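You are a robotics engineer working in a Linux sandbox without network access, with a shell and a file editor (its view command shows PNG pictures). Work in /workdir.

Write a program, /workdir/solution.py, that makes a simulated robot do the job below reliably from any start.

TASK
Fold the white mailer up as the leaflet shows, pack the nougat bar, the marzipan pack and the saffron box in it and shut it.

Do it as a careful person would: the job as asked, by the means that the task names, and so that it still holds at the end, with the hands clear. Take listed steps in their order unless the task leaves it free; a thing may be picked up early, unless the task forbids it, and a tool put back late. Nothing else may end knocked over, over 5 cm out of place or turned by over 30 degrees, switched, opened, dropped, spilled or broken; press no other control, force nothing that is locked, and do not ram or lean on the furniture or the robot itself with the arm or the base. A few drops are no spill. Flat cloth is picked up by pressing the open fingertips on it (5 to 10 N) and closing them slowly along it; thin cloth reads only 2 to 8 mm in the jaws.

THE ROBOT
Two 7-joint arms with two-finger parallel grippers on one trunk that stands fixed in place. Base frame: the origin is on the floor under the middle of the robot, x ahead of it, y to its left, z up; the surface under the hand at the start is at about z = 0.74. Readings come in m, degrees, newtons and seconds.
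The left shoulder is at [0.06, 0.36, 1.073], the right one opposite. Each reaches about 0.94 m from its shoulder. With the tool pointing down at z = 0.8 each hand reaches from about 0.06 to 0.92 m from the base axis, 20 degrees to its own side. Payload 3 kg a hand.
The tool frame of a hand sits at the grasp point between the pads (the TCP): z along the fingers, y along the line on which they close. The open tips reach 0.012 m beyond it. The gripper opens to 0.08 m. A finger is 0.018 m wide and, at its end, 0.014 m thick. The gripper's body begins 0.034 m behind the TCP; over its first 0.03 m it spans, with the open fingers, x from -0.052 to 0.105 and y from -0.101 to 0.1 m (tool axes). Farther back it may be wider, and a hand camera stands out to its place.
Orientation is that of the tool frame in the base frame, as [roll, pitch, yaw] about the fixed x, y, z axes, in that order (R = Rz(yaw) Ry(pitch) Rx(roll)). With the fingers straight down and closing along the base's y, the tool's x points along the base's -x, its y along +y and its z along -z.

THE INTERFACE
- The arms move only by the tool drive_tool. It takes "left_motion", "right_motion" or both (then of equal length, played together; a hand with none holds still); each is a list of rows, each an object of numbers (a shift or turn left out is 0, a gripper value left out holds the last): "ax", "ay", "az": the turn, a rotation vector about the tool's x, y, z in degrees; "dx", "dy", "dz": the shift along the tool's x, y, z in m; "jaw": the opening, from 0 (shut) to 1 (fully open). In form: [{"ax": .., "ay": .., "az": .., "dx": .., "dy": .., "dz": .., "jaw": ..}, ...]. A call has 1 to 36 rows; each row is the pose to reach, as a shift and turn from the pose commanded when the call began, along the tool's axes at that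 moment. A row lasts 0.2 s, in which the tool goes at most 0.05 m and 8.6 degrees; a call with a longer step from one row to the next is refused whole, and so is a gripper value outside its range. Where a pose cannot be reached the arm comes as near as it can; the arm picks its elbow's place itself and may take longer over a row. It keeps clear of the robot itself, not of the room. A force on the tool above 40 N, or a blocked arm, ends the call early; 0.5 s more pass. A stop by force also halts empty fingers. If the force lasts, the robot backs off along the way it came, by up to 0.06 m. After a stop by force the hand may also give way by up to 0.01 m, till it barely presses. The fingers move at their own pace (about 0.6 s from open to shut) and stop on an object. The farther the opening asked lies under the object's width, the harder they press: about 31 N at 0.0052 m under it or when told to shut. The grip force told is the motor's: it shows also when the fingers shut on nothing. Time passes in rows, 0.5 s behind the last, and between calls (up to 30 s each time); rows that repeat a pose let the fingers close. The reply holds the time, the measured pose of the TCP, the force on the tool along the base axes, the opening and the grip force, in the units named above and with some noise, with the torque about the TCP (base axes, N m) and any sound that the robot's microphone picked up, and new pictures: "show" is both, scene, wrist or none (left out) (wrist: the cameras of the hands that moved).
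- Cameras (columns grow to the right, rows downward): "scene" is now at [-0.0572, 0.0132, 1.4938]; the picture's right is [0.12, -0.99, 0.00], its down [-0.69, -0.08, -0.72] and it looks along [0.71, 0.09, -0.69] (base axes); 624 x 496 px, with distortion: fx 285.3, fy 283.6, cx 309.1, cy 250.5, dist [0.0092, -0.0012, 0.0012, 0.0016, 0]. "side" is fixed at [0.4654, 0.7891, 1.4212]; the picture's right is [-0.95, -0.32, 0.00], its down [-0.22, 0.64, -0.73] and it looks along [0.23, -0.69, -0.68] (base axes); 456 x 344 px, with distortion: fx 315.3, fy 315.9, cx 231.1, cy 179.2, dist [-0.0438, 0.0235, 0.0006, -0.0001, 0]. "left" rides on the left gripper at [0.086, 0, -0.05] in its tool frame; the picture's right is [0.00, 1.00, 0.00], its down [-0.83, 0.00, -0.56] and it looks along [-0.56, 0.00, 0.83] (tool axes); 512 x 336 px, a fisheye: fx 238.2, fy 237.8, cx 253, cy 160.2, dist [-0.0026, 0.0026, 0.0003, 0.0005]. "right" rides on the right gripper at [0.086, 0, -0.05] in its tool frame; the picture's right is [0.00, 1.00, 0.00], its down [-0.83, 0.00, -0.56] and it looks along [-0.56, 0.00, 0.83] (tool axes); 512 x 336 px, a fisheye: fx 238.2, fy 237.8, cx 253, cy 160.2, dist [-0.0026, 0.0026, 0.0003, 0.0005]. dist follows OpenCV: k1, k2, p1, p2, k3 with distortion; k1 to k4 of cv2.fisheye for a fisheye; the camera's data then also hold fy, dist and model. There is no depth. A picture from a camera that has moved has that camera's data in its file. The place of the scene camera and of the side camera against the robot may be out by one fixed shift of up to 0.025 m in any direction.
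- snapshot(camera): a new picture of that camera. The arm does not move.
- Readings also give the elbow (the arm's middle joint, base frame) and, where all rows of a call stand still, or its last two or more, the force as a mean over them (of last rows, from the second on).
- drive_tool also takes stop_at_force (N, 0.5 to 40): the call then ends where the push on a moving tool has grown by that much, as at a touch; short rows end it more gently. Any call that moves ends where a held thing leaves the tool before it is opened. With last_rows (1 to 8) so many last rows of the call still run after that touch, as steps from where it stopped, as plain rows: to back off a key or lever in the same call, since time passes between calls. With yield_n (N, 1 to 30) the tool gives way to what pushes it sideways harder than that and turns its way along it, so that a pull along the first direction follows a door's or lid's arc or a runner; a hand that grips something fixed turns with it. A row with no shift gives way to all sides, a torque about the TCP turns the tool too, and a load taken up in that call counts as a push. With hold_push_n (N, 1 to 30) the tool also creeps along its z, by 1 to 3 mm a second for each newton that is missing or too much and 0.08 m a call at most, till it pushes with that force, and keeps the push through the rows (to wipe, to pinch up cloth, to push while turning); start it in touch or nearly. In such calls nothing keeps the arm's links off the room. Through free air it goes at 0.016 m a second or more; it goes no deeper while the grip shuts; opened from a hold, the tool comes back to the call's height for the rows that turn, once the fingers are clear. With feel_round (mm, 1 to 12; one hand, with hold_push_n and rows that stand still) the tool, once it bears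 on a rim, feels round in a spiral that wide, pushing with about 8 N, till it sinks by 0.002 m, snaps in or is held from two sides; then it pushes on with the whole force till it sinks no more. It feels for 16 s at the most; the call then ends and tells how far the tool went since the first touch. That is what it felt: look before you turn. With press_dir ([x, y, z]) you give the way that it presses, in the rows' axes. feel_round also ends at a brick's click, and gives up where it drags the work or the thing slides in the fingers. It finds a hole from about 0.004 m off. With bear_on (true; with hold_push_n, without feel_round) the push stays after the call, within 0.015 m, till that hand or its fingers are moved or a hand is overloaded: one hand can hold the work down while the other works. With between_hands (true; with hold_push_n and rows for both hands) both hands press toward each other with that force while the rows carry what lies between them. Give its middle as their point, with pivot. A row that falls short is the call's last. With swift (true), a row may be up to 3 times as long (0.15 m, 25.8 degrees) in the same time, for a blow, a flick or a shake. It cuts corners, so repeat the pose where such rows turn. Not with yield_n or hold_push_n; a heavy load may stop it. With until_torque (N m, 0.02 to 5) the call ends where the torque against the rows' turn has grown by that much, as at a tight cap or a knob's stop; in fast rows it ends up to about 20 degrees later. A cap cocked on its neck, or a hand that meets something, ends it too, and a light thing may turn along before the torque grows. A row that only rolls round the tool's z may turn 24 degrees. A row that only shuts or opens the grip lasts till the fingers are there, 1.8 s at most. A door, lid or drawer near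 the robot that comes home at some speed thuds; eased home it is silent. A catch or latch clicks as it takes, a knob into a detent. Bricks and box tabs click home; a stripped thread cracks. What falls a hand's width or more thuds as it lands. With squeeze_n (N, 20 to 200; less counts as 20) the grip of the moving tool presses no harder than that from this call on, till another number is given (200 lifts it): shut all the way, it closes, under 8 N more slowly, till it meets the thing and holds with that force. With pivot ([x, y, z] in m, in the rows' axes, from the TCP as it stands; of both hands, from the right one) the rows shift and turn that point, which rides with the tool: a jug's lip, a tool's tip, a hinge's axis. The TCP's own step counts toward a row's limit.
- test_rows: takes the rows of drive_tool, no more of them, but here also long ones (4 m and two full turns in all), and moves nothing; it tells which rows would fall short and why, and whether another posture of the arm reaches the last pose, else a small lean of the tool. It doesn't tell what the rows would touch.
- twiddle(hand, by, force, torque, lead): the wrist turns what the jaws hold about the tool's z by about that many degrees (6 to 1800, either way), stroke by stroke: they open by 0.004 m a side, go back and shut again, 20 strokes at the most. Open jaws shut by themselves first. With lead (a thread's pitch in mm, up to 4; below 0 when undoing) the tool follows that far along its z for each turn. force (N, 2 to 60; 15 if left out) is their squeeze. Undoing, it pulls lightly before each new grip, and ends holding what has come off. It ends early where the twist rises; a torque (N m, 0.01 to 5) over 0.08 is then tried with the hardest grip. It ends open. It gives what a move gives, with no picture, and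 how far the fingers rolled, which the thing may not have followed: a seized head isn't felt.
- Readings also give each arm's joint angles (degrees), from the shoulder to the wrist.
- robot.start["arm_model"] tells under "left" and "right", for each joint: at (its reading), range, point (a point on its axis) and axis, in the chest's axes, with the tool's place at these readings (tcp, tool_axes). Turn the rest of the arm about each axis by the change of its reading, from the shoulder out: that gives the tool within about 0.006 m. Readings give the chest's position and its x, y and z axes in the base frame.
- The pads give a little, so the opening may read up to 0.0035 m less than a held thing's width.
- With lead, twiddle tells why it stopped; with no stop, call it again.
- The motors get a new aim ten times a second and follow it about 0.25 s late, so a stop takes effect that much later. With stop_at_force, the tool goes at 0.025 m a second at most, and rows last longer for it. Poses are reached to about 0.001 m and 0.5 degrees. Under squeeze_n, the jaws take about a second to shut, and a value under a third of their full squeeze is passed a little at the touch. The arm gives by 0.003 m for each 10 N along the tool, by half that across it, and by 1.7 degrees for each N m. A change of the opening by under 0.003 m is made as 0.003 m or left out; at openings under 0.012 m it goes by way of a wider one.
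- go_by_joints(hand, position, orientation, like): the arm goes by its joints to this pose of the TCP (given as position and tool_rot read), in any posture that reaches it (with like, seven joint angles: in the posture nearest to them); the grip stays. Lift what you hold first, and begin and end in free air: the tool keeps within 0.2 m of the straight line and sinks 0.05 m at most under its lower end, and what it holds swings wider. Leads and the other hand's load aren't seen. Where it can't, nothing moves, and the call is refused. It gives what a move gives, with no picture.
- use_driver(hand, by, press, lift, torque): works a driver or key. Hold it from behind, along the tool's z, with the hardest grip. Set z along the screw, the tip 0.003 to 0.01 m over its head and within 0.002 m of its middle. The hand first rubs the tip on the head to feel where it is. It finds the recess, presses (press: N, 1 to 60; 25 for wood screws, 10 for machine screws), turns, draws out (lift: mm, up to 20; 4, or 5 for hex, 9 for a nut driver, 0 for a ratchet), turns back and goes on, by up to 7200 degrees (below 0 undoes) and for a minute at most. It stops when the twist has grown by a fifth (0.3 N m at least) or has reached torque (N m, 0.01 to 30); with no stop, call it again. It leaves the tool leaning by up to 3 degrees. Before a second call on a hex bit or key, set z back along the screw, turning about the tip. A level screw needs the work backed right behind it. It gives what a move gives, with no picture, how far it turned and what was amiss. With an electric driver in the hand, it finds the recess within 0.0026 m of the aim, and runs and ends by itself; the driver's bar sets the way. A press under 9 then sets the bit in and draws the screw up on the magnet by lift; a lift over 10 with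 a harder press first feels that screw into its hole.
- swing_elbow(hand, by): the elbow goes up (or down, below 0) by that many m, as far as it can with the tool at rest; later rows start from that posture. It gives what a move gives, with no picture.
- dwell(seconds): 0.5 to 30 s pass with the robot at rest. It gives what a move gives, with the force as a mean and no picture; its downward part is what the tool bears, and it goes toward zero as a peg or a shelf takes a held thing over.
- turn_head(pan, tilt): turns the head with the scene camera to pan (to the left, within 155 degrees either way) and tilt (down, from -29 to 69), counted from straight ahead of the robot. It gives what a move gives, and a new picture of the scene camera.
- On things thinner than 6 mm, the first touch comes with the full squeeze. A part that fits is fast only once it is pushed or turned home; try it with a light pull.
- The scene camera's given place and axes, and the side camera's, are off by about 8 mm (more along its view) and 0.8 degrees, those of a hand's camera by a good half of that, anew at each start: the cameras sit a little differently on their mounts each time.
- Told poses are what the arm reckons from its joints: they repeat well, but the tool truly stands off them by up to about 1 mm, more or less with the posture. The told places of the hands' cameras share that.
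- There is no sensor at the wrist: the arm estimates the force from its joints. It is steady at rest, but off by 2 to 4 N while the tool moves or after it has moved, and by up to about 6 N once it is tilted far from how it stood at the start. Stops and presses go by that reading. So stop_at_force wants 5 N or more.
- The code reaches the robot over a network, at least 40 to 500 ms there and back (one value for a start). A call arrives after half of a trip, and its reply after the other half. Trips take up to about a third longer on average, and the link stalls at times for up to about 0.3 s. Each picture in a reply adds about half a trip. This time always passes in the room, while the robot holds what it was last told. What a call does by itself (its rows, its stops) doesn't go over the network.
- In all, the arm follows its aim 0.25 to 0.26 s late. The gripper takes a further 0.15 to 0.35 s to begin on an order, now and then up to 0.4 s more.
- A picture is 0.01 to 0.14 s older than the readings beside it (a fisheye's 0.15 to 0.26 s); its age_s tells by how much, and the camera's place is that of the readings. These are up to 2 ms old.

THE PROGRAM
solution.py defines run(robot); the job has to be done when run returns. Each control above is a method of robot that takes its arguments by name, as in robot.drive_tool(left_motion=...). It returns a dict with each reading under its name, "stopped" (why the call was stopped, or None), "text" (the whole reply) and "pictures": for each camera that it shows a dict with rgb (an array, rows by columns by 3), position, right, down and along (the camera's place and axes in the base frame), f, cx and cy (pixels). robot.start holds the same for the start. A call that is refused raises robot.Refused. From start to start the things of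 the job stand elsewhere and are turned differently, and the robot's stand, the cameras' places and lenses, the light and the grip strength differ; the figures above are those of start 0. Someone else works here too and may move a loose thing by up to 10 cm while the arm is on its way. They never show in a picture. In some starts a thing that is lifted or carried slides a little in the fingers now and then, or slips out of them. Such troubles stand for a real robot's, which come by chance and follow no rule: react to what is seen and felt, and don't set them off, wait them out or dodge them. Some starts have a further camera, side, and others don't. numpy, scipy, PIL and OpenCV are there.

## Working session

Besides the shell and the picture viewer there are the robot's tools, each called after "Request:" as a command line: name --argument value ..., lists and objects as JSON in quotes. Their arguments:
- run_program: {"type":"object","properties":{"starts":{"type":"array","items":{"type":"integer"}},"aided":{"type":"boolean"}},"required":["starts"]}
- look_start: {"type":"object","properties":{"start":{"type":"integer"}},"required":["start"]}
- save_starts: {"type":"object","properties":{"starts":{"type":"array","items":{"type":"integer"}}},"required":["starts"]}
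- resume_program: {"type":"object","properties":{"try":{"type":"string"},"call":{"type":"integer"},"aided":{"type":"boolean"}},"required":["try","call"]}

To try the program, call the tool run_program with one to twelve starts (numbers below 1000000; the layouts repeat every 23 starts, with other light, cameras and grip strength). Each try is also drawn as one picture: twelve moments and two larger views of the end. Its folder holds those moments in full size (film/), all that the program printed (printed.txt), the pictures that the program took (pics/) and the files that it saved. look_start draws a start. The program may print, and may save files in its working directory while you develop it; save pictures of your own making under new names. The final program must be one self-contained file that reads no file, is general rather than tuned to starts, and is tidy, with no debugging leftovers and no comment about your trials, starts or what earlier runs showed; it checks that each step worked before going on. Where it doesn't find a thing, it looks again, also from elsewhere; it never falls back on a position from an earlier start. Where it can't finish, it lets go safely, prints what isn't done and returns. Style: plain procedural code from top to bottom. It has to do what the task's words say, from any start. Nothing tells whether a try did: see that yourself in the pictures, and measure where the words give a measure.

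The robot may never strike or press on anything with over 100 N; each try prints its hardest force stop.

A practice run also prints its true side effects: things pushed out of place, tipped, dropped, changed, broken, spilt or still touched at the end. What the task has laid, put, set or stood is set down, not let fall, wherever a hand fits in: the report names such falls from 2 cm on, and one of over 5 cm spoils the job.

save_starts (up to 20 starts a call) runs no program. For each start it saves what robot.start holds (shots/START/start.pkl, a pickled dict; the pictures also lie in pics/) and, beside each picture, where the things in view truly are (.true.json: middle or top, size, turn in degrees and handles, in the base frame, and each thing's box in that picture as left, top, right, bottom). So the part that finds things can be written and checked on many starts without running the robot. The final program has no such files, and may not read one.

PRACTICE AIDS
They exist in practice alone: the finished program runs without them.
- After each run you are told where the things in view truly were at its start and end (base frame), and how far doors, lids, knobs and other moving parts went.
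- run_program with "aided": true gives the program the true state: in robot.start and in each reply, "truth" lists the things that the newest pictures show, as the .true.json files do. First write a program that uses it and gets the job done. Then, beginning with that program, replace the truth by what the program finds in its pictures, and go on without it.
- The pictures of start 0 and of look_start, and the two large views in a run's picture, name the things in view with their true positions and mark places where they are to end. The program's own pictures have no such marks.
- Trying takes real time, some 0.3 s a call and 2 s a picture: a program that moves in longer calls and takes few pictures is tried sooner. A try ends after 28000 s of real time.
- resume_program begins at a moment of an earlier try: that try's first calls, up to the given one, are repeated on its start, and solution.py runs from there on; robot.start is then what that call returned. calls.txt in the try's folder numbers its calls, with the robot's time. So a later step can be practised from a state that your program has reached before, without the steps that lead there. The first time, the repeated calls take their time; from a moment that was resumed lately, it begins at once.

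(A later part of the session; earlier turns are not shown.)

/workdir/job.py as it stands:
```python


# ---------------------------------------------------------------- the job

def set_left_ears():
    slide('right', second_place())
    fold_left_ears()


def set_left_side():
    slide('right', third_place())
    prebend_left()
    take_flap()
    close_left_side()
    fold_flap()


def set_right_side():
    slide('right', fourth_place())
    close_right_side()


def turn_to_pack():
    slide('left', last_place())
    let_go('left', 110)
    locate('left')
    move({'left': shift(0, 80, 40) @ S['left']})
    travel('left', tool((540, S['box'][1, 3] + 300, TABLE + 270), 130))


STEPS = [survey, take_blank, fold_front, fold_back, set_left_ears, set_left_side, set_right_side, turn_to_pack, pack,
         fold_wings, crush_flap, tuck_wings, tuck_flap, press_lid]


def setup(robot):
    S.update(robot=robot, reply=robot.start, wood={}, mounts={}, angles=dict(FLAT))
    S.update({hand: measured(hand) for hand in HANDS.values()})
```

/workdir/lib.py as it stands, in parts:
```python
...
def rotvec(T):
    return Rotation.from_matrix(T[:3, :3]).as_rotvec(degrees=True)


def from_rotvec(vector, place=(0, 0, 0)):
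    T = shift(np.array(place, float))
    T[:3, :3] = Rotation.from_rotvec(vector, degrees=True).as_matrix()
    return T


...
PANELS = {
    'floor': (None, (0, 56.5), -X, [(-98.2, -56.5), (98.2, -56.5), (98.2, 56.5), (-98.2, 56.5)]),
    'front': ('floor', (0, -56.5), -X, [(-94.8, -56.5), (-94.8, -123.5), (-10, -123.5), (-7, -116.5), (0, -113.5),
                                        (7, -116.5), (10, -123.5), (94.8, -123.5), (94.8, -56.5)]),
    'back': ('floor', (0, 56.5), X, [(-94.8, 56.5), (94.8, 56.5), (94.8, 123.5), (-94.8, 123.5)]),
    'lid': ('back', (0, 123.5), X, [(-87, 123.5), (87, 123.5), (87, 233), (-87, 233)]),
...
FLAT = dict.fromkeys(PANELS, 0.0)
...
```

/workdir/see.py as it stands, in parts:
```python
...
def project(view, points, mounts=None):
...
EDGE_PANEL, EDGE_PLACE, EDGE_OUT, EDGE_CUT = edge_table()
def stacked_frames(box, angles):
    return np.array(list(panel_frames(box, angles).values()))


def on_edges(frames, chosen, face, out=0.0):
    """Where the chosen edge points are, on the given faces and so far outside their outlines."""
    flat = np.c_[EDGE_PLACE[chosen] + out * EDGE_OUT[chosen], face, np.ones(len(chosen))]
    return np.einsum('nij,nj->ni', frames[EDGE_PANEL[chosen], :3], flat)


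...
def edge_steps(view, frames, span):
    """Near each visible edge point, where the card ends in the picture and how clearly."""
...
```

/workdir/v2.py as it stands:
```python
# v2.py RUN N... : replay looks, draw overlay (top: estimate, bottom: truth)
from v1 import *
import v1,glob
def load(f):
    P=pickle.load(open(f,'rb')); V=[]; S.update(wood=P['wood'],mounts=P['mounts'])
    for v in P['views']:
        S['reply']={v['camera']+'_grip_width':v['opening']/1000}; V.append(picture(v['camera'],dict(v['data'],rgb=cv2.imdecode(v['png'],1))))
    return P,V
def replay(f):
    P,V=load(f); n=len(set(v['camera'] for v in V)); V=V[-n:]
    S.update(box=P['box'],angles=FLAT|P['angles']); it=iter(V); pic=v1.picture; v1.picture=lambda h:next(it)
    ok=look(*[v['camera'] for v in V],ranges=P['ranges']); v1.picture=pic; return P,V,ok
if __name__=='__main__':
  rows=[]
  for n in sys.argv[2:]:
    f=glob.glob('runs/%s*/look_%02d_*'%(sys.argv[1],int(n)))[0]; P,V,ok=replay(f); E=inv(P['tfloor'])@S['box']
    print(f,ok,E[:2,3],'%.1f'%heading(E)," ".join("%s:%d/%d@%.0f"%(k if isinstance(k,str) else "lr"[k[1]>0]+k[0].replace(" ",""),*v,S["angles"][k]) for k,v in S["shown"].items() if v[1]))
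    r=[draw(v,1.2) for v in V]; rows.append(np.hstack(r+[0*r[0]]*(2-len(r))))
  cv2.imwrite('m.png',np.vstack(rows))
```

View /workdir/m.png

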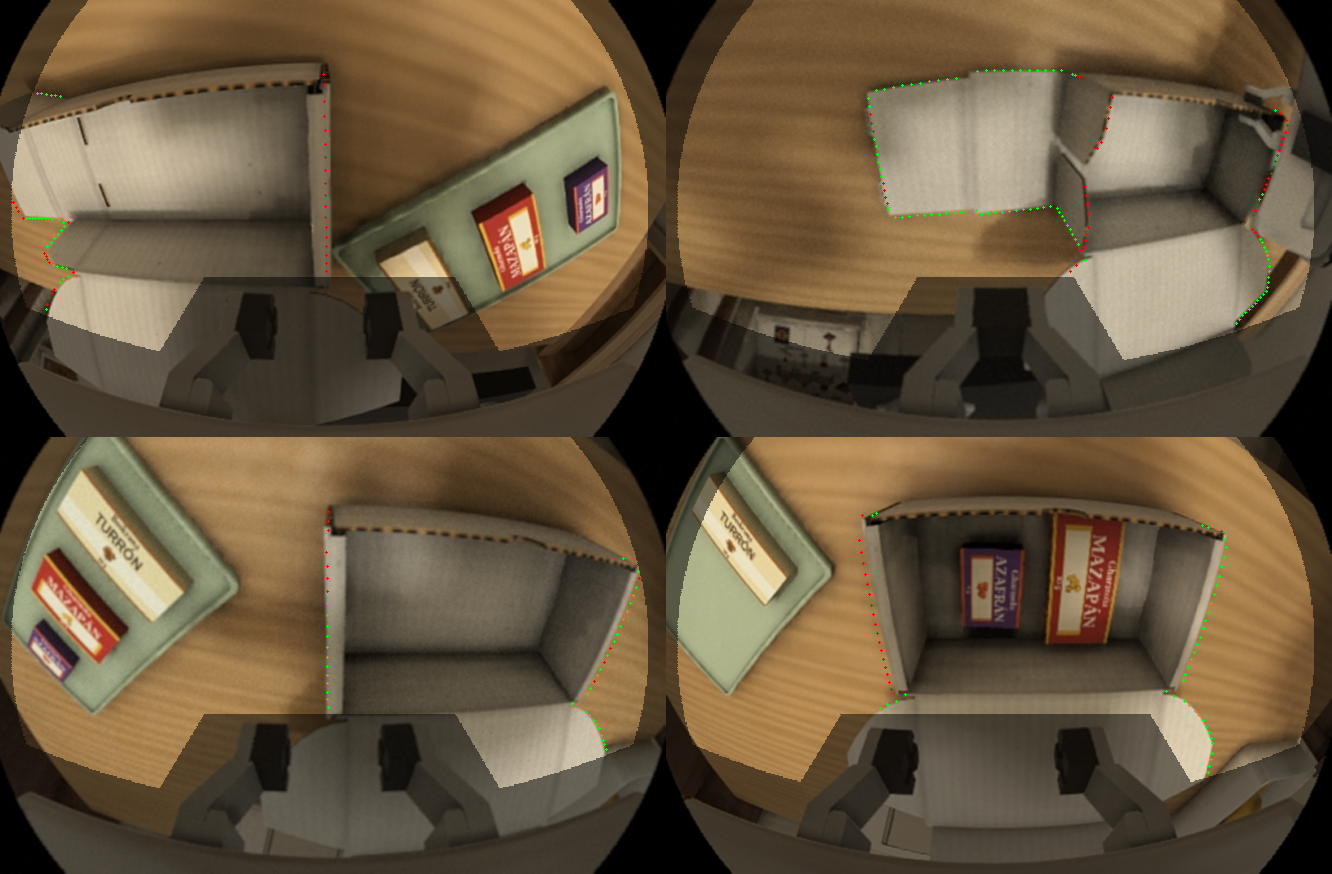

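```bash
cd /workdir; cat > v4.py <<'E'
# fit the mounts with the true poses, per look and in all
from v2 import *
from scipy.optimize import least_squares
def steps_of(f):
    P,V=load(f); F=stacked_frames(P['tfloor'],FLAT|{k:v for k,v in P['tangles'].items()}); out=[]
    for v in V:
        ch,face,n,found,clear=edge_steps(v,F,6); out.append((v,on_edges(F,ch,face)[clear],n[clear],found[clear],EDGE_PANEL[ch][clear],EDGE_CUT[ch][clear]))
    return P,out
def res(x,items): return np.concatenate([((project(v,p,{v['camera']:from_rotvec(x[3:6],x[:3])})-f)*n).sum(1)-x[6] for v,p,n,f,*_ in items])
def fit(items,x0):
    r=least_squares(lambda x:np.r_[res(x,items),(x-x0)/np.r_[5,5,5,.6,.6,.6,1]],x0,loss='cauchy',f_scale=0.7); return r.x,np.median(np.abs(res(r.x,items)))
if __name__=='__main__':
  A={'left':[],'right':[]}; B={'left':[],'right':[]}
  for r in sys.argv[1:]:
    for f in sorted(glob.glob('runs/%s*/look_*'%r)):
        if f[-8:-4] in('marz','saff','noug'): continue
        P,out=steps_of(f)
        for it in out:
            if len(it[1])>30: (A if 'survey' in f else B)[it[0]['camera']].append(it)
  for h in A:
    M=P['mounts'][h]; x0=np.r_[M[:3,3],rotvec(M),0]; print(h,'used',x0)
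    for name,it in(('survey',A[h]),('others',B[h]),('all',A[h]+B[h])):
        if it: x,m=fit(it,x0); print('  ',name,len(it),np.round(x,2).tolist(),'med %.2f'%m,'was %.2f'%np.median(np.abs(res(x0,it))))
    names=list(PANELS); r=res(x,B[h]); k=np.concatenate([i[4] for i in B[h]]); c=np.concatenate([i[5] for i in B[h]])
    print('  ',' '.join('%s%s:%.1f'%(n if isinstance(n,str) else 'lr'[n[1]>0]+n[0].replace(' ',''),'c' if cc else 'h',np.median(r[(k==j)&(c==cc)])) for j,n in enumerate(names) for cc in(0,1) if ((k==j)&(c==cc)).sum()>15))
E
python3 v4.py 090 091; python3 v4.py 088_start25
```

```text
left used [-1.7  7.4  1.1  0.  -0.1 -0.   0. ]
   survey 4 [-0.03, 7.69, -0.19, -0.01, -0.26, -0.04, -0.38] med 0.20 was 0.27
   others 12 [-0.42, 8.93, -1.23, 0.12, -0.23, -0.16, -0.44] med 0.56 was 0.74
   all 16 [-0.55, 8.65, -1.05, 0.09, -0.2, -0.08, -0.46] med 0.34 was 0.44
   fronth:1.9 frontc:0.6 flapc:-0.7 lfrontearh:2.1 lfrontearc:0.5 lbackearc:-0.5 louterc:0.2 ltoph:0.6 linnerc:-0.2 lwingc:0.0 rfrontearc:0.5 rbackearc:0.0 routerc:0.3 rtoph:-0.2 rinnerc:-0.0 rwingc:0.0
right used [ 5.2  4.2  1.8 -0.1  0.3  0.4  0. ]
   survey 4 [5.19, 3.88, 0.6, -0.14, 0.27, 0.54, -0.42] med 0.16 was 0.34
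   others 9 [4.25, 4.24, -0.43, 0.03, 0.34, 0.45, -0.23] med 0.56 was 1.02
   all 13 [4.37, 3.83, -0.18, -0.14, 0.3, 0.53, -0.42] med 0.31 was 0.54
   fronth:0.9 frontc:-0.1 flapc:0.1 lbackearc:0.1 louterc:0.8 ltoph:-2.5 linnerc:-0.7 lwingc:-0.0 rfrontearc:0.2 rbackearc:0.2 routerc:0.3 rtoph:1.3 rinnerc:1.3 rwingc:1.0
left used [ 0.9  0.4  0.6  0.2 -0.   0.3  0. ]
   survey 4 [1.87, -1.2, -1.49, -0.05, -0.06, 0.27, -0.43] med 0.19 was 0.31
   others 6 [0.96, 0.19, -1.84, 0.14, 0.01, 0.19, -0.51] med 0.47 was 0.65
   all 10 [0.82, -0.25, -1.7, 0.07, 0.04, 0.27, -0.44] med 0.30 was 0.42
   frontc:0.5 flapc:-0.4 lfrontearc:0.7 lbackearc:-0.3 louterc:-0.0 linnerc:0.0 lwingc:-0.2 rfrontearc:0.9 rbackearc:-0.1 routerc:0.6 rinnerc:-0.2 rwingc:-0.2
right used [ 3.5 -0.1  1.4 -0.4 -0.1 -0.2  0. ]
   survey 4 [3.0, -1.84, 0.18, -0.68, -0.05, -0.12, -0.36] med 0.18 was 0.32
   others 4 [2.1, -0.86, 0.53, -0.5, -0.08, -0.24, 0.04] med 0.27 was 0.87
   all 8 [2.2, -0.58, -0.35, -0.54, 0.0, -0.13, -0.29] med 0.26 was 0.43
   frontc:-0.3 flapc:0.5 lbackearc:0.2 louterc:-0.1 linnerc:-0.6 lwingc:0.1 rfrontearc:0.4 rbackearc:0.4 routerc:-0.6 rinnerc:0.6 rwingc:0.3
```

```bash
cd /workdir && ls && wc -l lib.py see.py plan.py steps.py close.py job.py dev.py && cat mk && cat lib.py
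```

```text
base.py
close.py
col.py
cs.py
dev.py
g0.py
geo.py
ik.py
job.py
k.py
k1.py
k2.py
k3.py
k4.py
k5.py
k6.py
k7.py
k8.py
lay.py
lg
lib.py
lib081.py
m.png
m1.py
m2.png
m2.py
m_left.png
m_scene.png
maps
mk
mont.py
p1.py
p2.py
p3.py
pics
plan.py
rect.py
runs
see.py
shots
solution.py
start0
steps.py
steps081.py
steps082.py
summ.py
t.py
t038.py
t041.py
t042.py
t043.py
t045.py
top.py
v1.py
v2.py
v3.py
v4.py
  256 lib.py
  244 see.py
  127 plan.py
  434 steps.py
  217 close.py
   37 job.py
  108 dev.py
 1423 total
#!/usr/bin/env python3
# mk "play args" [RUN step]
import sys,glob,pickle,ast,zlib
a=sys.argv[1:]; s=''.join(open('/workdir/'+f).read() for f in('lib.py','see.py','plan.py','steps.py','close.py','job.py','dev.py'))
args=a[0] if a else ''
if len(a)>2:
    f=glob.glob('/workdir/runs/%s*/mark_%s.pkl'%(a[1],a[2]))[0]; b=open(f,'rb').read()
    s+='\nSAVED=%r\n'%zlib.compress(b); print(f.split('/')[3],'call',pickle.loads(b)['D']['calls']); args='%r,'%a[2]+args
s+='def run(robot): play(robot,%s)\n'%args if args else 'def run(robot): play(robot)\n'
ast.parse(s); open('/workdir/solution.py','w').write(s)
"""Fold the mailer, pack the three goods and shut it. Lengths are in mm, angles in degrees."""
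import re
from itertools import product

import numpy as np
import cv2
from scipy import ndimage
from scipy.spatial.transform import Rotation

TABLE = 740.0
TIP = 12.0
X, Y, Z = np.eye(3)
CELL = 5.0
GRID = np.stack(np.broadcast_arrays(*np.mgrid[150:1150:CELL, -750:900:CELL], TABLE), -1)
S = {}


class Trouble(Exception):
    """A step did not go as planned."""


# ---------------------------------------------------------------- geometry

def sin(a):
    return np.sin(np.radians(a))


def cos(a):
    return np.cos(np.radians(a))


def shift(x, y=0.0, z=0.0):
    T = np.eye(4)
    T[:3, 3] = x if np.ndim(x) else (x, y, z)
    return T


def turn(axis, angle, about=(0, 0, 0)):
    x, y, z = axis
    K = np.array([[0, -z, y], [z, 0, -x], [-y, x, 0]], float)
    T = np.eye(4)
    T[:3, :3] += sin(angle) * K + (1 - cos(angle)) * K @ K
    T[:3, 3] = about - T[:3, :3] @ about
    return T


def inv(T):
    return np.linalg.inv(T)


def apply(T, points):
    return np.asarray(points, float) @ T[:3, :3].T + T[:3, 3]


def rotvec(T):
    return Rotation.from_matrix(T[:3, :3]).as_rotvec(degrees=True)


def from_rotvec(vector, place=(0, 0, 0)):
    T = shift(np.array(place, float))
    T[:3, :3] = Rotation.from_rotvec(vector, degrees=True).as_matrix()
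    return T


def between(A, B, t):
    D = inv(A) @ B
    return A @ from_rotvec(rotvec(D) * t, D[:3, 3] * t)


def heading(T):
    return np.degrees(np.arctan2(T[1, 0], T[0, 0]))


def level(place, yaw):
    """A frame that lies on the table."""
    return shift(place[0], place[1], TABLE) @ turn(Z, yaw)


def tool(place, camera, lean=0.0, toward=0.0, contact=(0, 0, 0)):
    """Pose of the fingertips, pointing down.

    camera is the azimuth of the camera's side; the hand leans toward another azimuth.
    contact is the point of the fingers (tool axes, from the tips) that comes to place.
    """
    lean_axis = (-sin(toward), cos(toward), 0)
    return (shift(np.array(place, float)) @ turn(lean_axis, lean) @ turn(Z, camera) @ turn(X, 180)
            @ shift(-np.array(contact, float)))


# ---------------------------------------------------------------- the blank
# Flat coordinates: x to the right, y toward the lid, z up, origin under the middle of the floor.
# Each panel: parent, a point of its hinge, the hinge's axis, outline. The floor may rock on its back edge.

CARD = 3.0
PANELS = {
    'floor': (None, (0, 56.5), -X, [(-98.2, -56.5), (98.2, -56.5), (98.2, 56.5), (-98.2, 56.5)]),
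    'front': ('floor', (0, -56.5), -X, [(-94.8, -56.5), (-94.8, -123.5), (-10, -123.5), (-7, -116.5), (0, -113.5),
                                        (7, -116.5), (10, -123.5), (94.8, -123.5), (94.8, -56.5)]),
    'back': ('floor', (0, 56.5), X, [(-94.8, 56.5), (94.8, 56.5), (94.8, 123.5), (-94.8, 123.5)]),
    'lid': ('back', (0, 123.5), X, [(-87, 123.5), (87, 123.5), (87, 233), (-87, 233)]),
    'flap': ('lid', (0, 233), X, [(-82.5, 233), (82.5, 233), (82.5, 276), (80, 285), (73.5, 291.5), (64.5, 294),
                                  (-64.5, 294), (-73.5, 291.5), (-80, 285), (-82.5, 276)]),
}
for side in (-1, 1):
    for name, parent, hinge, outline in (
            ('front ear', 'front', 94.8, [(94.8, -59.5), (94.8, -121), (123, -120), (147, -106), (147, -59.5)]),
            ('back ear', 'back', 94.8, [(94.8, 59.5), (147, 59.5), (147, 106), (123, 120), (94.8, 121)]),
            ('outer', 'floor', 98.2, [(98.2, -58), (165.3, -58), (165.3, 58), (98.2, 58)]),
            ('top', ('outer', side), 165.3, [(165.3, -54), (172, -54), (172, 54), (165.3, 54)]),
            ('inner', ('top', side), 172, [(172, -54), (236, -51), (236, 51), (172, 54)]),
            ('wing', 'lid', 87, [(87, 125), (100, 127), (115, 136), (130, 150), (145, 172), (145, 206), (87, 226)])):
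        PANELS[name, side] = (parent, (side * hinge, 0), -side * Y, [(side * x, y) for x, y in outline][::side])
FLAT = dict.fromkeys(PANELS, 0.0)


def crease(name, angle):
    """The motion of a panel that folds by angle, in flat coordinates."""
    _, hinge, axis, _ = PANELS[name]
    return turn(axis, angle, (hinge[0], hinge[1], CARD / 2))


def panel_frames(box, angles):
    frames = {}
    for name, (parent, *_) in PANELS.items():
        frames[name] = frames.get(parent, box) @ crease(name, angles.get(name, 0))
    return frames


# ---------------------------------------------------------------- moving

HANDS = {-1: 'left', 1: 'right'}
SHOULDERS = {'left': np.array([60, 360, 1073.0]), 'right': np.array([60, -360, 1073.0])}


def measured(hand):
    reply = S['reply']
    T = shift(np.array(reply[hand + '_position']) * 1000)
    T[:3, :3] = Rotation.from_euler('xyz', reply[hand + '_tool_rot'], degrees=True).as_matrix()
    return T @ shift(0, 0, TIP)


def opening(hand):
    return S['reply'][hand + '_grip_width'] * 1000


def row(start, goal, jaw):
    D = shift(0, 0, TIP) @ inv(start) @ goal @ shift(0, 0, -TIP)
    values = dict(zip(('dx', 'dy', 'dz', 'ax', 'ay', 'az'), map(float, np.r_[D[:3, 3] / 1000, rotvec(D)])))
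    if jaw is not None:
        values['jaw'] = float(np.clip(jaw / 80, 0, 1))
    return values


def move(paths, jaw=None, step=40.0, twist=8.0, watch=False, **options):
    """Take the fingertips of one or both hands through their poses; True if a touch ended it."""
    paths = {hand: path if isinstance(path, list) else [path] for hand, path in paths.items()}
    poses = {hand: [S[hand]] for hand in paths}
    for k in range(max(map(len, paths.values()))):
        legs = {hand: (poses[hand][-1], path[min(k, len(path) - 1)]) for hand, path in paths.items()}
        count = int(np.ceil(max(max(np.linalg.norm(B[:3, 3] - A[:3, 3]) / step,
                                    np.linalg.norm(rotvec(inv(A) @ B)) / twist, 0.5) for A, B in legs.values())))
        for hand, (A, B) in legs.items():
            poses[hand] += [between(A, B, (i + 1) / count) for i in range(count)]
    done = 1
    while done < len(poses[hand]):
        part = {hand: poses[hand][done:done + 36] for hand in poses}
        rows = {hand + '_motion': [row(S[hand], T, (jaw or {}).get(hand)) for T in part[hand]] for hand in part}
        reply = S['reply'] = S['robot'].drive_tool(**rows, **options)
        stop = reply['stopped'] or ''
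        short = [line for line in reply['text'].split('\n') if 'out of reach' in line]
        for name in HANDS.values():
            if name + ' hand' in stop or (name in part and (stop or short)):
                S[name] = measured(name)
            elif name in part:
                S[name] = part[name][-1]
        if 'left the tool' in stop and not watch:
            done += int(re.search(r'row (\d+)', stop)[1]) - 1
        elif short or (stop and 'stop_at_force' not in options):
            raise Trouble(short[0] if short else stop)
        elif stop:
            return True
        else:
            done += 36
    return False


def work(paths, **options):
    """Like move, with the poses in the box's frame."""
    return move({hand: list(S['box'] @ np.reshape(path, (-1, 4, 4))) for hand, path in paths.items()}, **options)


def local(hand):
    """The pose that the hand was sent to, in the box's frame."""
    return inv(S['box']) @ S[hand]


def grip(hand, width, **options):
    move({hand: [S[hand]] * 2}, jaw={hand: width}, **options)


def holds_card(hand):
    return 1.2 < opening(hand) < 6


def back_off(hand, distance):
    move({hand: S[hand] @ shift(0, 0, -distance)})


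def swing(goals, height=None, **options):
    """Move through free air, each wrist turning the way round that its range allows; at that height, if given."""
    paths = {}
    for hand, goal in goals.items():
        start, end = [T if height is None else shift(0, 0, max(TABLE + height - T[2, 3], 0)) @ T for T in (S[hand], goal)]
        limit = -80 if hand == 'left' else 80
        angle = (heading(end) - limit) % 360 - (heading(start) - limit) % 360
        turned = turn(Z, angle, start[:3, 3]) @ start
        between_poses = [(t, between(turned, end, t)) for t in (1 / 3, 2 / 3, 1)]
        paths[hand] = [start] + [turn(Z, angle * (t - 1), T[:3, 3]) @ T for t, T in between_poses] + [goal]
    move(paths, **options)
    S.update({hand: measured(hand) for hand in goals})


def travel(hand, goal):
    """Go through free air by the joints, ending with the elbow up."""
    tcp = goal @ shift(0, 0, -TIP)
    S['reply'] = S['robot'].go_by_joints(
        hand=hand, position=(tcp[:3, 3] / 1000).tolist(), like=[0, 15, 0, 120, 0, 55, 0],
        orientation=Rotation.from_matrix(tcp[:3, :3]).as_euler('xyz', degrees=True).tolist())
    S[hand] = measured(hand)


def park(hand):
    side = 1 if hand == 'right' else -1
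    swing({hand: tool((520, -side * max(400 - side * S['box'][1, 3], 330), TABLE + 280), 180)}, 220)


def bear_on(hand, force):
    """Press straight down from just above, and keep pressing until the hand next moves."""
    move({hand: [S[hand]] * 12}, hold_push_n=force, bear_on=True, press_dir=(-S[hand][2, :3]).tolist())
    S[hand] = measured(hand)


def lift_off(hand, height):
    move({hand: shift(0, 0, height) @ S[hand]})
    S[hand] = measured(hand)


def legs(a, b, step):
    a, b = np.array(a, float), np.array(b, float)
    count = int(np.abs(b - a).max() // step) + 1
    return [a + (b - a) * (i + 1) / count for i in range(count)]


def route(stages, step):
    """Values that lead from each stage to the next in small steps."""
    return [values for a, b in zip(stages, stages[1:]) for values in legs(a, b, step)]
```

```bash
cd /workdir && cat see.py
```

```text
# ---------------------------------------------------------------- pictures

def picture(camera, data=None):
    """A camera's pose, lens and colours. tint holds log(R/G) and log(G/B), counted from the table's wood."""
    data = data or S['robot'].snapshot(camera=camera)['pictures'][camera]
    pose = shift(np.array(data['position']) * 1000)
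    pose[:3, :3] = np.array([data['right'], data['down'], data['along']]).T
    logs = np.log(cv2.GaussianBlur(data['rgb'].astype(np.float32), (0, 0), 0.8) + 6)
    if camera in HANDS.values():
        rows, columns = np.indices(logs.shape[:2])
        across, down = np.abs(columns - data['cx']), rows - data['cy']
        logs[(down > 125 - across ** 2 / 1100) | (down > 52) & (across < 60 + opening(camera) * 1.2 + (down - 52) * 0.6)
             | (np.hypot(across, down) > 245)] = np.nan
    view = dict(data, camera=camera, pose=pose, light=logs[..., 1], tint=logs[..., :2] - logs[..., 1:])
    if camera not in S['wood']:
        tints = sample(view, 'tint', GRID[50:140, 70:270]).reshape(-1, 2)
        S['wood'][camera] = np.median(tints[np.abs(tints.sum(1) - 0.75) < 0.25], axis=0)
    view['tint'] -= S['wood'][camera]
    view['card'] = np.clip(-view['tint'].sum(2) / 0.5, -0.1, 1)
    return view


def lens_pose(view, mounts=None):
    return view['pose'] @ (mounts or S['mounts']).get(view['camera'], np.eye(4))


def project(view, points, mounts=None):
    x, y, z = np.moveaxis(apply(inv(lens_pose(view, mounts)), points), -1, 0)
    k, off = view['dist'], np.hypot(x, y) + 1e-9
    if view.get('model') == 'fisheye':
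        r = np.arctan2(off, z)
        r = r * (1 + k[0] * r ** 2 + k[1] * r ** 4 + k[2] * r ** 6 + k[3] * r ** 8)
    else:
        r = np.minimum(off / np.maximum(z, 1), 2)
        r = r * (1 + k[0] * r ** 2 + k[1] * r ** 4)
    return np.stack([view['cx'] + view['f'] * r * x / off, view['cy'] + view['fy'] * r * y / off], -1)


def lookup(image, pixels):
    if image.ndim == 3:
        return np.stack([lookup(image[..., k], pixels) for k in range(image.shape[2])], -1)
    return ndimage.map_coordinates(image, [pixels[..., 1], pixels[..., 0]], order=1, cval=np.nan)


def sample(view, layer, points):
    return lookup(view[layer], project(view, points))


def colour_seen(views, points, tint, within):
    """In how many of the views the points have that colour."""
    return sum(np.linalg.norm(sample(view, 'tint', points) - tint, axis=-1) < within for view in views)


def best_match(evidence, outlines, yaws, cell, rim):
    """Score, cell and yaw at which the outlines best cover high evidence and are ringed by low."""
    half = int((np.linalg.norm(np.vstack(outlines), axis=1).max() + rim) / cell) + 2
    best = (-np.inf,)
    for yaw in yaws:
        inside = np.zeros((2 * half + 1,) * 2, np.uint8)
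        for outline in outlines:
            corners = np.array(outline) @ turn(Z, yaw)[:2, :2].T / cell + half
            cv2.fillPoly(inside, [np.round(corners[:, ::-1] * 16).astype(np.int32)], 1, shift=4)
        ring = (cv2.distanceTransform(1 - inside, cv2.DIST_L2, 3) * cell <= rim) & (inside == 0)
        scores = cv2.filter2D(evidence.astype(np.float32), -1, inside / inside.sum() - ring / ring.sum(),
                              borderType=cv2.BORDER_CONSTANT)
        index = np.unravel_index(scores.argmax(), scores.shape)
        best = max(best, (scores[index], index, yaw))
    return best


# ---------------------------------------------------------------- finding the mailer

def panel_map():
    """The number of the panel at each mm of the flat blank, from (-300, -300) on."""
    labels = np.full((600, 600), -1, np.int16)
    for k, panel in enumerate(PANELS.values()):
        cv2.fillPoly(labels, [np.round((np.array(panel[3])[:, ::-1] + 300) * 16).astype(np.int32)], k, shift=4)
    return labels


def edge_table():
    """Points along all outlines: panel number, place, outward direction, and whether the edge is a cut."""
    table = []
    for k, (name, (_, _, _, outline)) in enumerate(PANELS.items()):
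        hinges = [PANELS[other] for other in PANELS if name in (other, PANELS[other][0])]
        corners = np.array(outline, float)
        for a, b in zip(corners, np.roll(corners, -1, 0)):
            length = np.linalg.norm(b - a)
            out = np.array([b[1] - a[1], a[0] - b[0]]) / length
            cut = not any(abs(out @ axis[:2]) < 1e-6 and abs(out @ (a - hinge)) < 0.1 for _, hinge, axis, _ in hinges)
            table += [(k, *(a + (b - a) * t / length), *out, cut) for t in np.arange(4, length - 3, 6)]
    table = np.array(table)
    return table[:, 0].astype(int), table[:, 1:3], table[:, 3:5], table[:, 5] > 0


PANEL_MAP = panel_map()
EDGE_PANEL, EDGE_PLACE, EDGE_OUT, EDGE_CUT = edge_table()


def stacked_frames(box, angles):
    return np.array(list(panel_frames(box, angles).values()))


def on_edges(frames, chosen, face, out=0.0):
    """Where the chosen edge points are, on the given faces and so far outside their outlines."""
    flat = np.c_[EDGE_PLACE[chosen] + out * EDGE_OUT[chosen], face, np.ones(len(chosen))]
    return np.einsum('nij,nj->ni', frames[EDGE_PANEL[chosen], :3], flat)


def meets_card(frames, eye, points, reach):
    """Whether the rays from the eye through the points meet a panel, within reach times their length."""
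    met = np.zeros(len(points), bool)
    for k, back in enumerate(inv(frames)):
        start = apply(back, eye)
        rays = apply(back, points) - start
        t = (CARD / 2 - start[2]) / (rays[:, 2] + 1e-9)
        i, j = np.clip(start[:2] + t[:, None] * rays[:, :2] + 300.5, 0, 599).astype(int).T
        met |= (PANEL_MAP[i, j] == k) & (t > 0) & (t < reach)
    return met


def visible_edges(view, frames):
    """The edge points at which this view should show card against wood or against a brown cut face."""
    eye = lens_pose(view)[:3, 3]
    chosen = np.arange(len(EDGE_PANEL))
    sight = (inv(frames) @ np.r_[eye, 1])[EDGE_PANEL, :3] - np.c_[EDGE_PLACE, np.full(len(chosen), CARD / 2)]
    face = CARD * (sight[:, 2] > 0)
    places = [on_edges(frames, chosen, face, out) for out in (-3, 0, 3)]
    pixels = [project(view, points) for points in places]
    cut_width = EDGE_CUT * (sight[:, :2] * EDGE_OUT).sum(1) / (sight ** 2).sum(1) * CARD * view['f']
    good = ((np.linalg.norm(pixels[1] - pixels[0], axis=1) > 0.6) & np.isfinite(lookup(view['card'], pixels[1]))
            & (np.abs(sight[:, 2]) > 0.2 * np.linalg.norm(sight, axis=1))
            & ~meets_card(frames, eye, places[0], 1) & ~meets_card(frames, eye, places[2], 1)
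            & ((cut_width > 2) | ~meets_card(frames, eye, places[2], np.inf)))
    return chosen[good], face[good]


def edge_steps(view, frames, span):
    """Near each visible edge point, where the card ends in the picture and how clearly."""
    chosen, face = visible_edges(view, frames)
    points = on_edges(frames, chosen, face)
    outward = on_edges(frames, chosen, face, 1) - points
    along = np.cross(outward, frames[EDGE_PANEL[chosen], :3, 2])
    pixels = project(view, points)
    normal = (project(view, points + along) - pixels)[:, ::-1] * (1, -1)
    normal *= (np.sign((normal * (project(view, points + outward) - pixels)).sum(1)) / np.linalg.norm(normal, axis=1))[:, None]
    offsets = np.arange(-span - 2, span + 2.1, 0.5)
    profile = lookup(view['card'], pixels[:, None] + offsets[:, None] * normal[:, None])
    drop = np.nan_to_num(sum(profile[:, k:k - 8] - profile[:, 8 - k:len(offsets) - k] for k in (0, 1, 2)) / 3)
    peak = (drop * (1 - 0.4 * (offsets[4:-4] / span) ** 2)).argmax(1)
    weights = np.maximum(drop - 0.6 * drop[np.arange(len(peak)), peak, None], 0)
    weights *= np.abs(np.arange(drop.shape[1]) - peak[:, None]) <= 4
    found = (weights @ offsets[4:-4]) / (weights.sum(1) + 1e-9)
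    return chosen, face, normal, pixels + found[:, None] * normal, drop[np.arange(len(peak)), peak] > 0.14


def fit_mailer(views, calibrate=False):
    """Fit the box's pose and its creases (and the cameras' mounts) to the edges. Gives the share that fits."""
    box, angles = S['box'], dict(S['angles'])
    spread = [30, 30, 0.3, 0.3, 0.3, 15] + [6 if angles[name] else 0.01 if calibrate else 1.5 for name in PANELS]
    spread = np.array(spread + [5, 5, 5, 0.6, 0.6, 0.6] * 2 * calibrate)

    def model(values):
        mounts = {hand: from_rotvec(v[3:], v[:3]) for hand, v in zip(HANDS.values(), values[6 + len(PANELS):].reshape(-1, 6))}
        return (box @ from_rotvec(values[3:6], values[:3]),
                {name: angles[name] + change for name, change in zip(PANELS, values[6:])}, mounts or S['mounts'])

    def misses(values):
        pose, folds, mounts = model(values)
        frames = stacked_frames(pose, folds)
        return np.concatenate([((project(view, on_edges(frames, chosen, face), mounts) - found) * normal).sum(1)
                               for view, (chosen, face, normal, found, _) in zip(views, steps)])

    values = np.zeros(len(spread))
    for span in (14, 10, 7, 5, 4, 3, 3):
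        frames = stacked_frames(S['box'], S['angles'])
        steps = [edge_steps(view, frames, span) for view in views]
        clear = np.concatenate([step[4] for step in steps])
        miss = misses(values)
        slopes = np.array([(misses(values + 0.01 * unit) - miss) / 0.01 for unit in np.eye(len(values))]).T
        change = np.zeros(len(values))
        for _ in range(6):
            weights = 0.2 * clear / (1 + ((miss + slopes @ change) / (span / 4)) ** 2) ** 2
            stiffness = slopes.T * weights @ slopes + np.diag(spread ** -2.0)
            change = -np.linalg.solve(stiffness, slopes.T @ (weights * miss) + values / spread ** 2)
        values += change
        S['box'], S['angles'], S['mounts'] = model(values)
    fits = clear & (np.abs(misses(values)) < 2)
    panels = EDGE_PANEL[np.concatenate([step[0] for step in steps])]
    S['shown'] = {name: (fits[panels == k].sum(), (panels == k).sum()) for k, name in enumerate(PANELS)}
    S['doubt'] = np.sqrt(np.diag(inv(stiffness)))
    return fits.sum() / max(len(fits), 60)


def find_flat_blank(views):
    wood = colour_seen(views, GRID, (0, 0), 0.11) > 0
    evidence = np.where(wood, -1, colour_seen(views, GRID, (-0.2, -0.33), 0.13) > 0)
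    score, index, yaw = best_match(evidence, [panel[3] for panel in PANELS.values()], range(-180, 180, 3), CELL, 25)
    S['box'] = level(GRID[index], yaw)
    return score


def contrast(view, frames, gap, changes=np.eye(4)[None]):
    """For each change of place, how much more like card it looks just inside the edges than just outside."""
    chosen, face = visible_edges(view, frames)
    keep = slice(None, None, 1 + len(changes) * len(chosen) // 600000)
    inside, outside = [sample(view, 'card', (on_edges(frames, chosen[keep], face[keep], out) @ changes[:, :3, :3].swapaxes(1, 2)
                                             + changes[:, None, :3, 3])) for out in (-gap, gap)]
    return np.nan_to_num(inside - outside - 0.15).sum(1) * keep.step


def search_place(views, reach, turns):
    """Move the model to the best place within reach."""
    steps = np.linspace(-reach, reach, 25 if reach > 50 else 13)
    changes = S['box'] @ np.array([shift(u, v) @ turn(Z, yaw) for u in steps for v in steps
                                   for yaw in range(-turns, turns + 1, 3)]) @ inv(S['box'])
    frames = stacked_frames(S['box'], S['angles'])
    scores = sum(contrast(view, frames, steps[1] - steps[0], changes) for view in views)
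    offsets = np.linalg.norm(changes[:, :3] @ S['box'][:, 3] - S['box'][:3, 3], axis=1)
    S['box'] = changes[np.argmax(scores * (1 - 0.2 * offsets / reach))] @ S['box']


def search_crease(views, name, low, high):
    angles = np.arange(low, high + 1, 3)
    scores = [sum(contrast(view, stacked_frames(S['box'], S['angles'] | {name: angle}), 4)[0] for view in views)
              for angle in angles]
    S['angles'][name] = float(angles[np.argmax(scores)])


def look(*hands, ranges=None):
    """Update the model from the hands' cameras; ranges gives the creases whose angles are in doubt."""
    views = [picture(hand) for hand in hands]
    box, angles = S['box'], S['angles']
    for reach, turns in ((24, 6), (120, 30)):
        S['box'], S['angles'] = box, dict(angles)
        search_place(views, reach, turns)
        for name, (low, high) in (ranges or {}).items():
            search_crease(views, name, low, high)
        if fit_mailer(views) > 0.5:
            S['box'] = level(S['box'][:2, 3], heading(S['box']))
            return True
    S['box'], S['angles'] = box, angles
    return False
```

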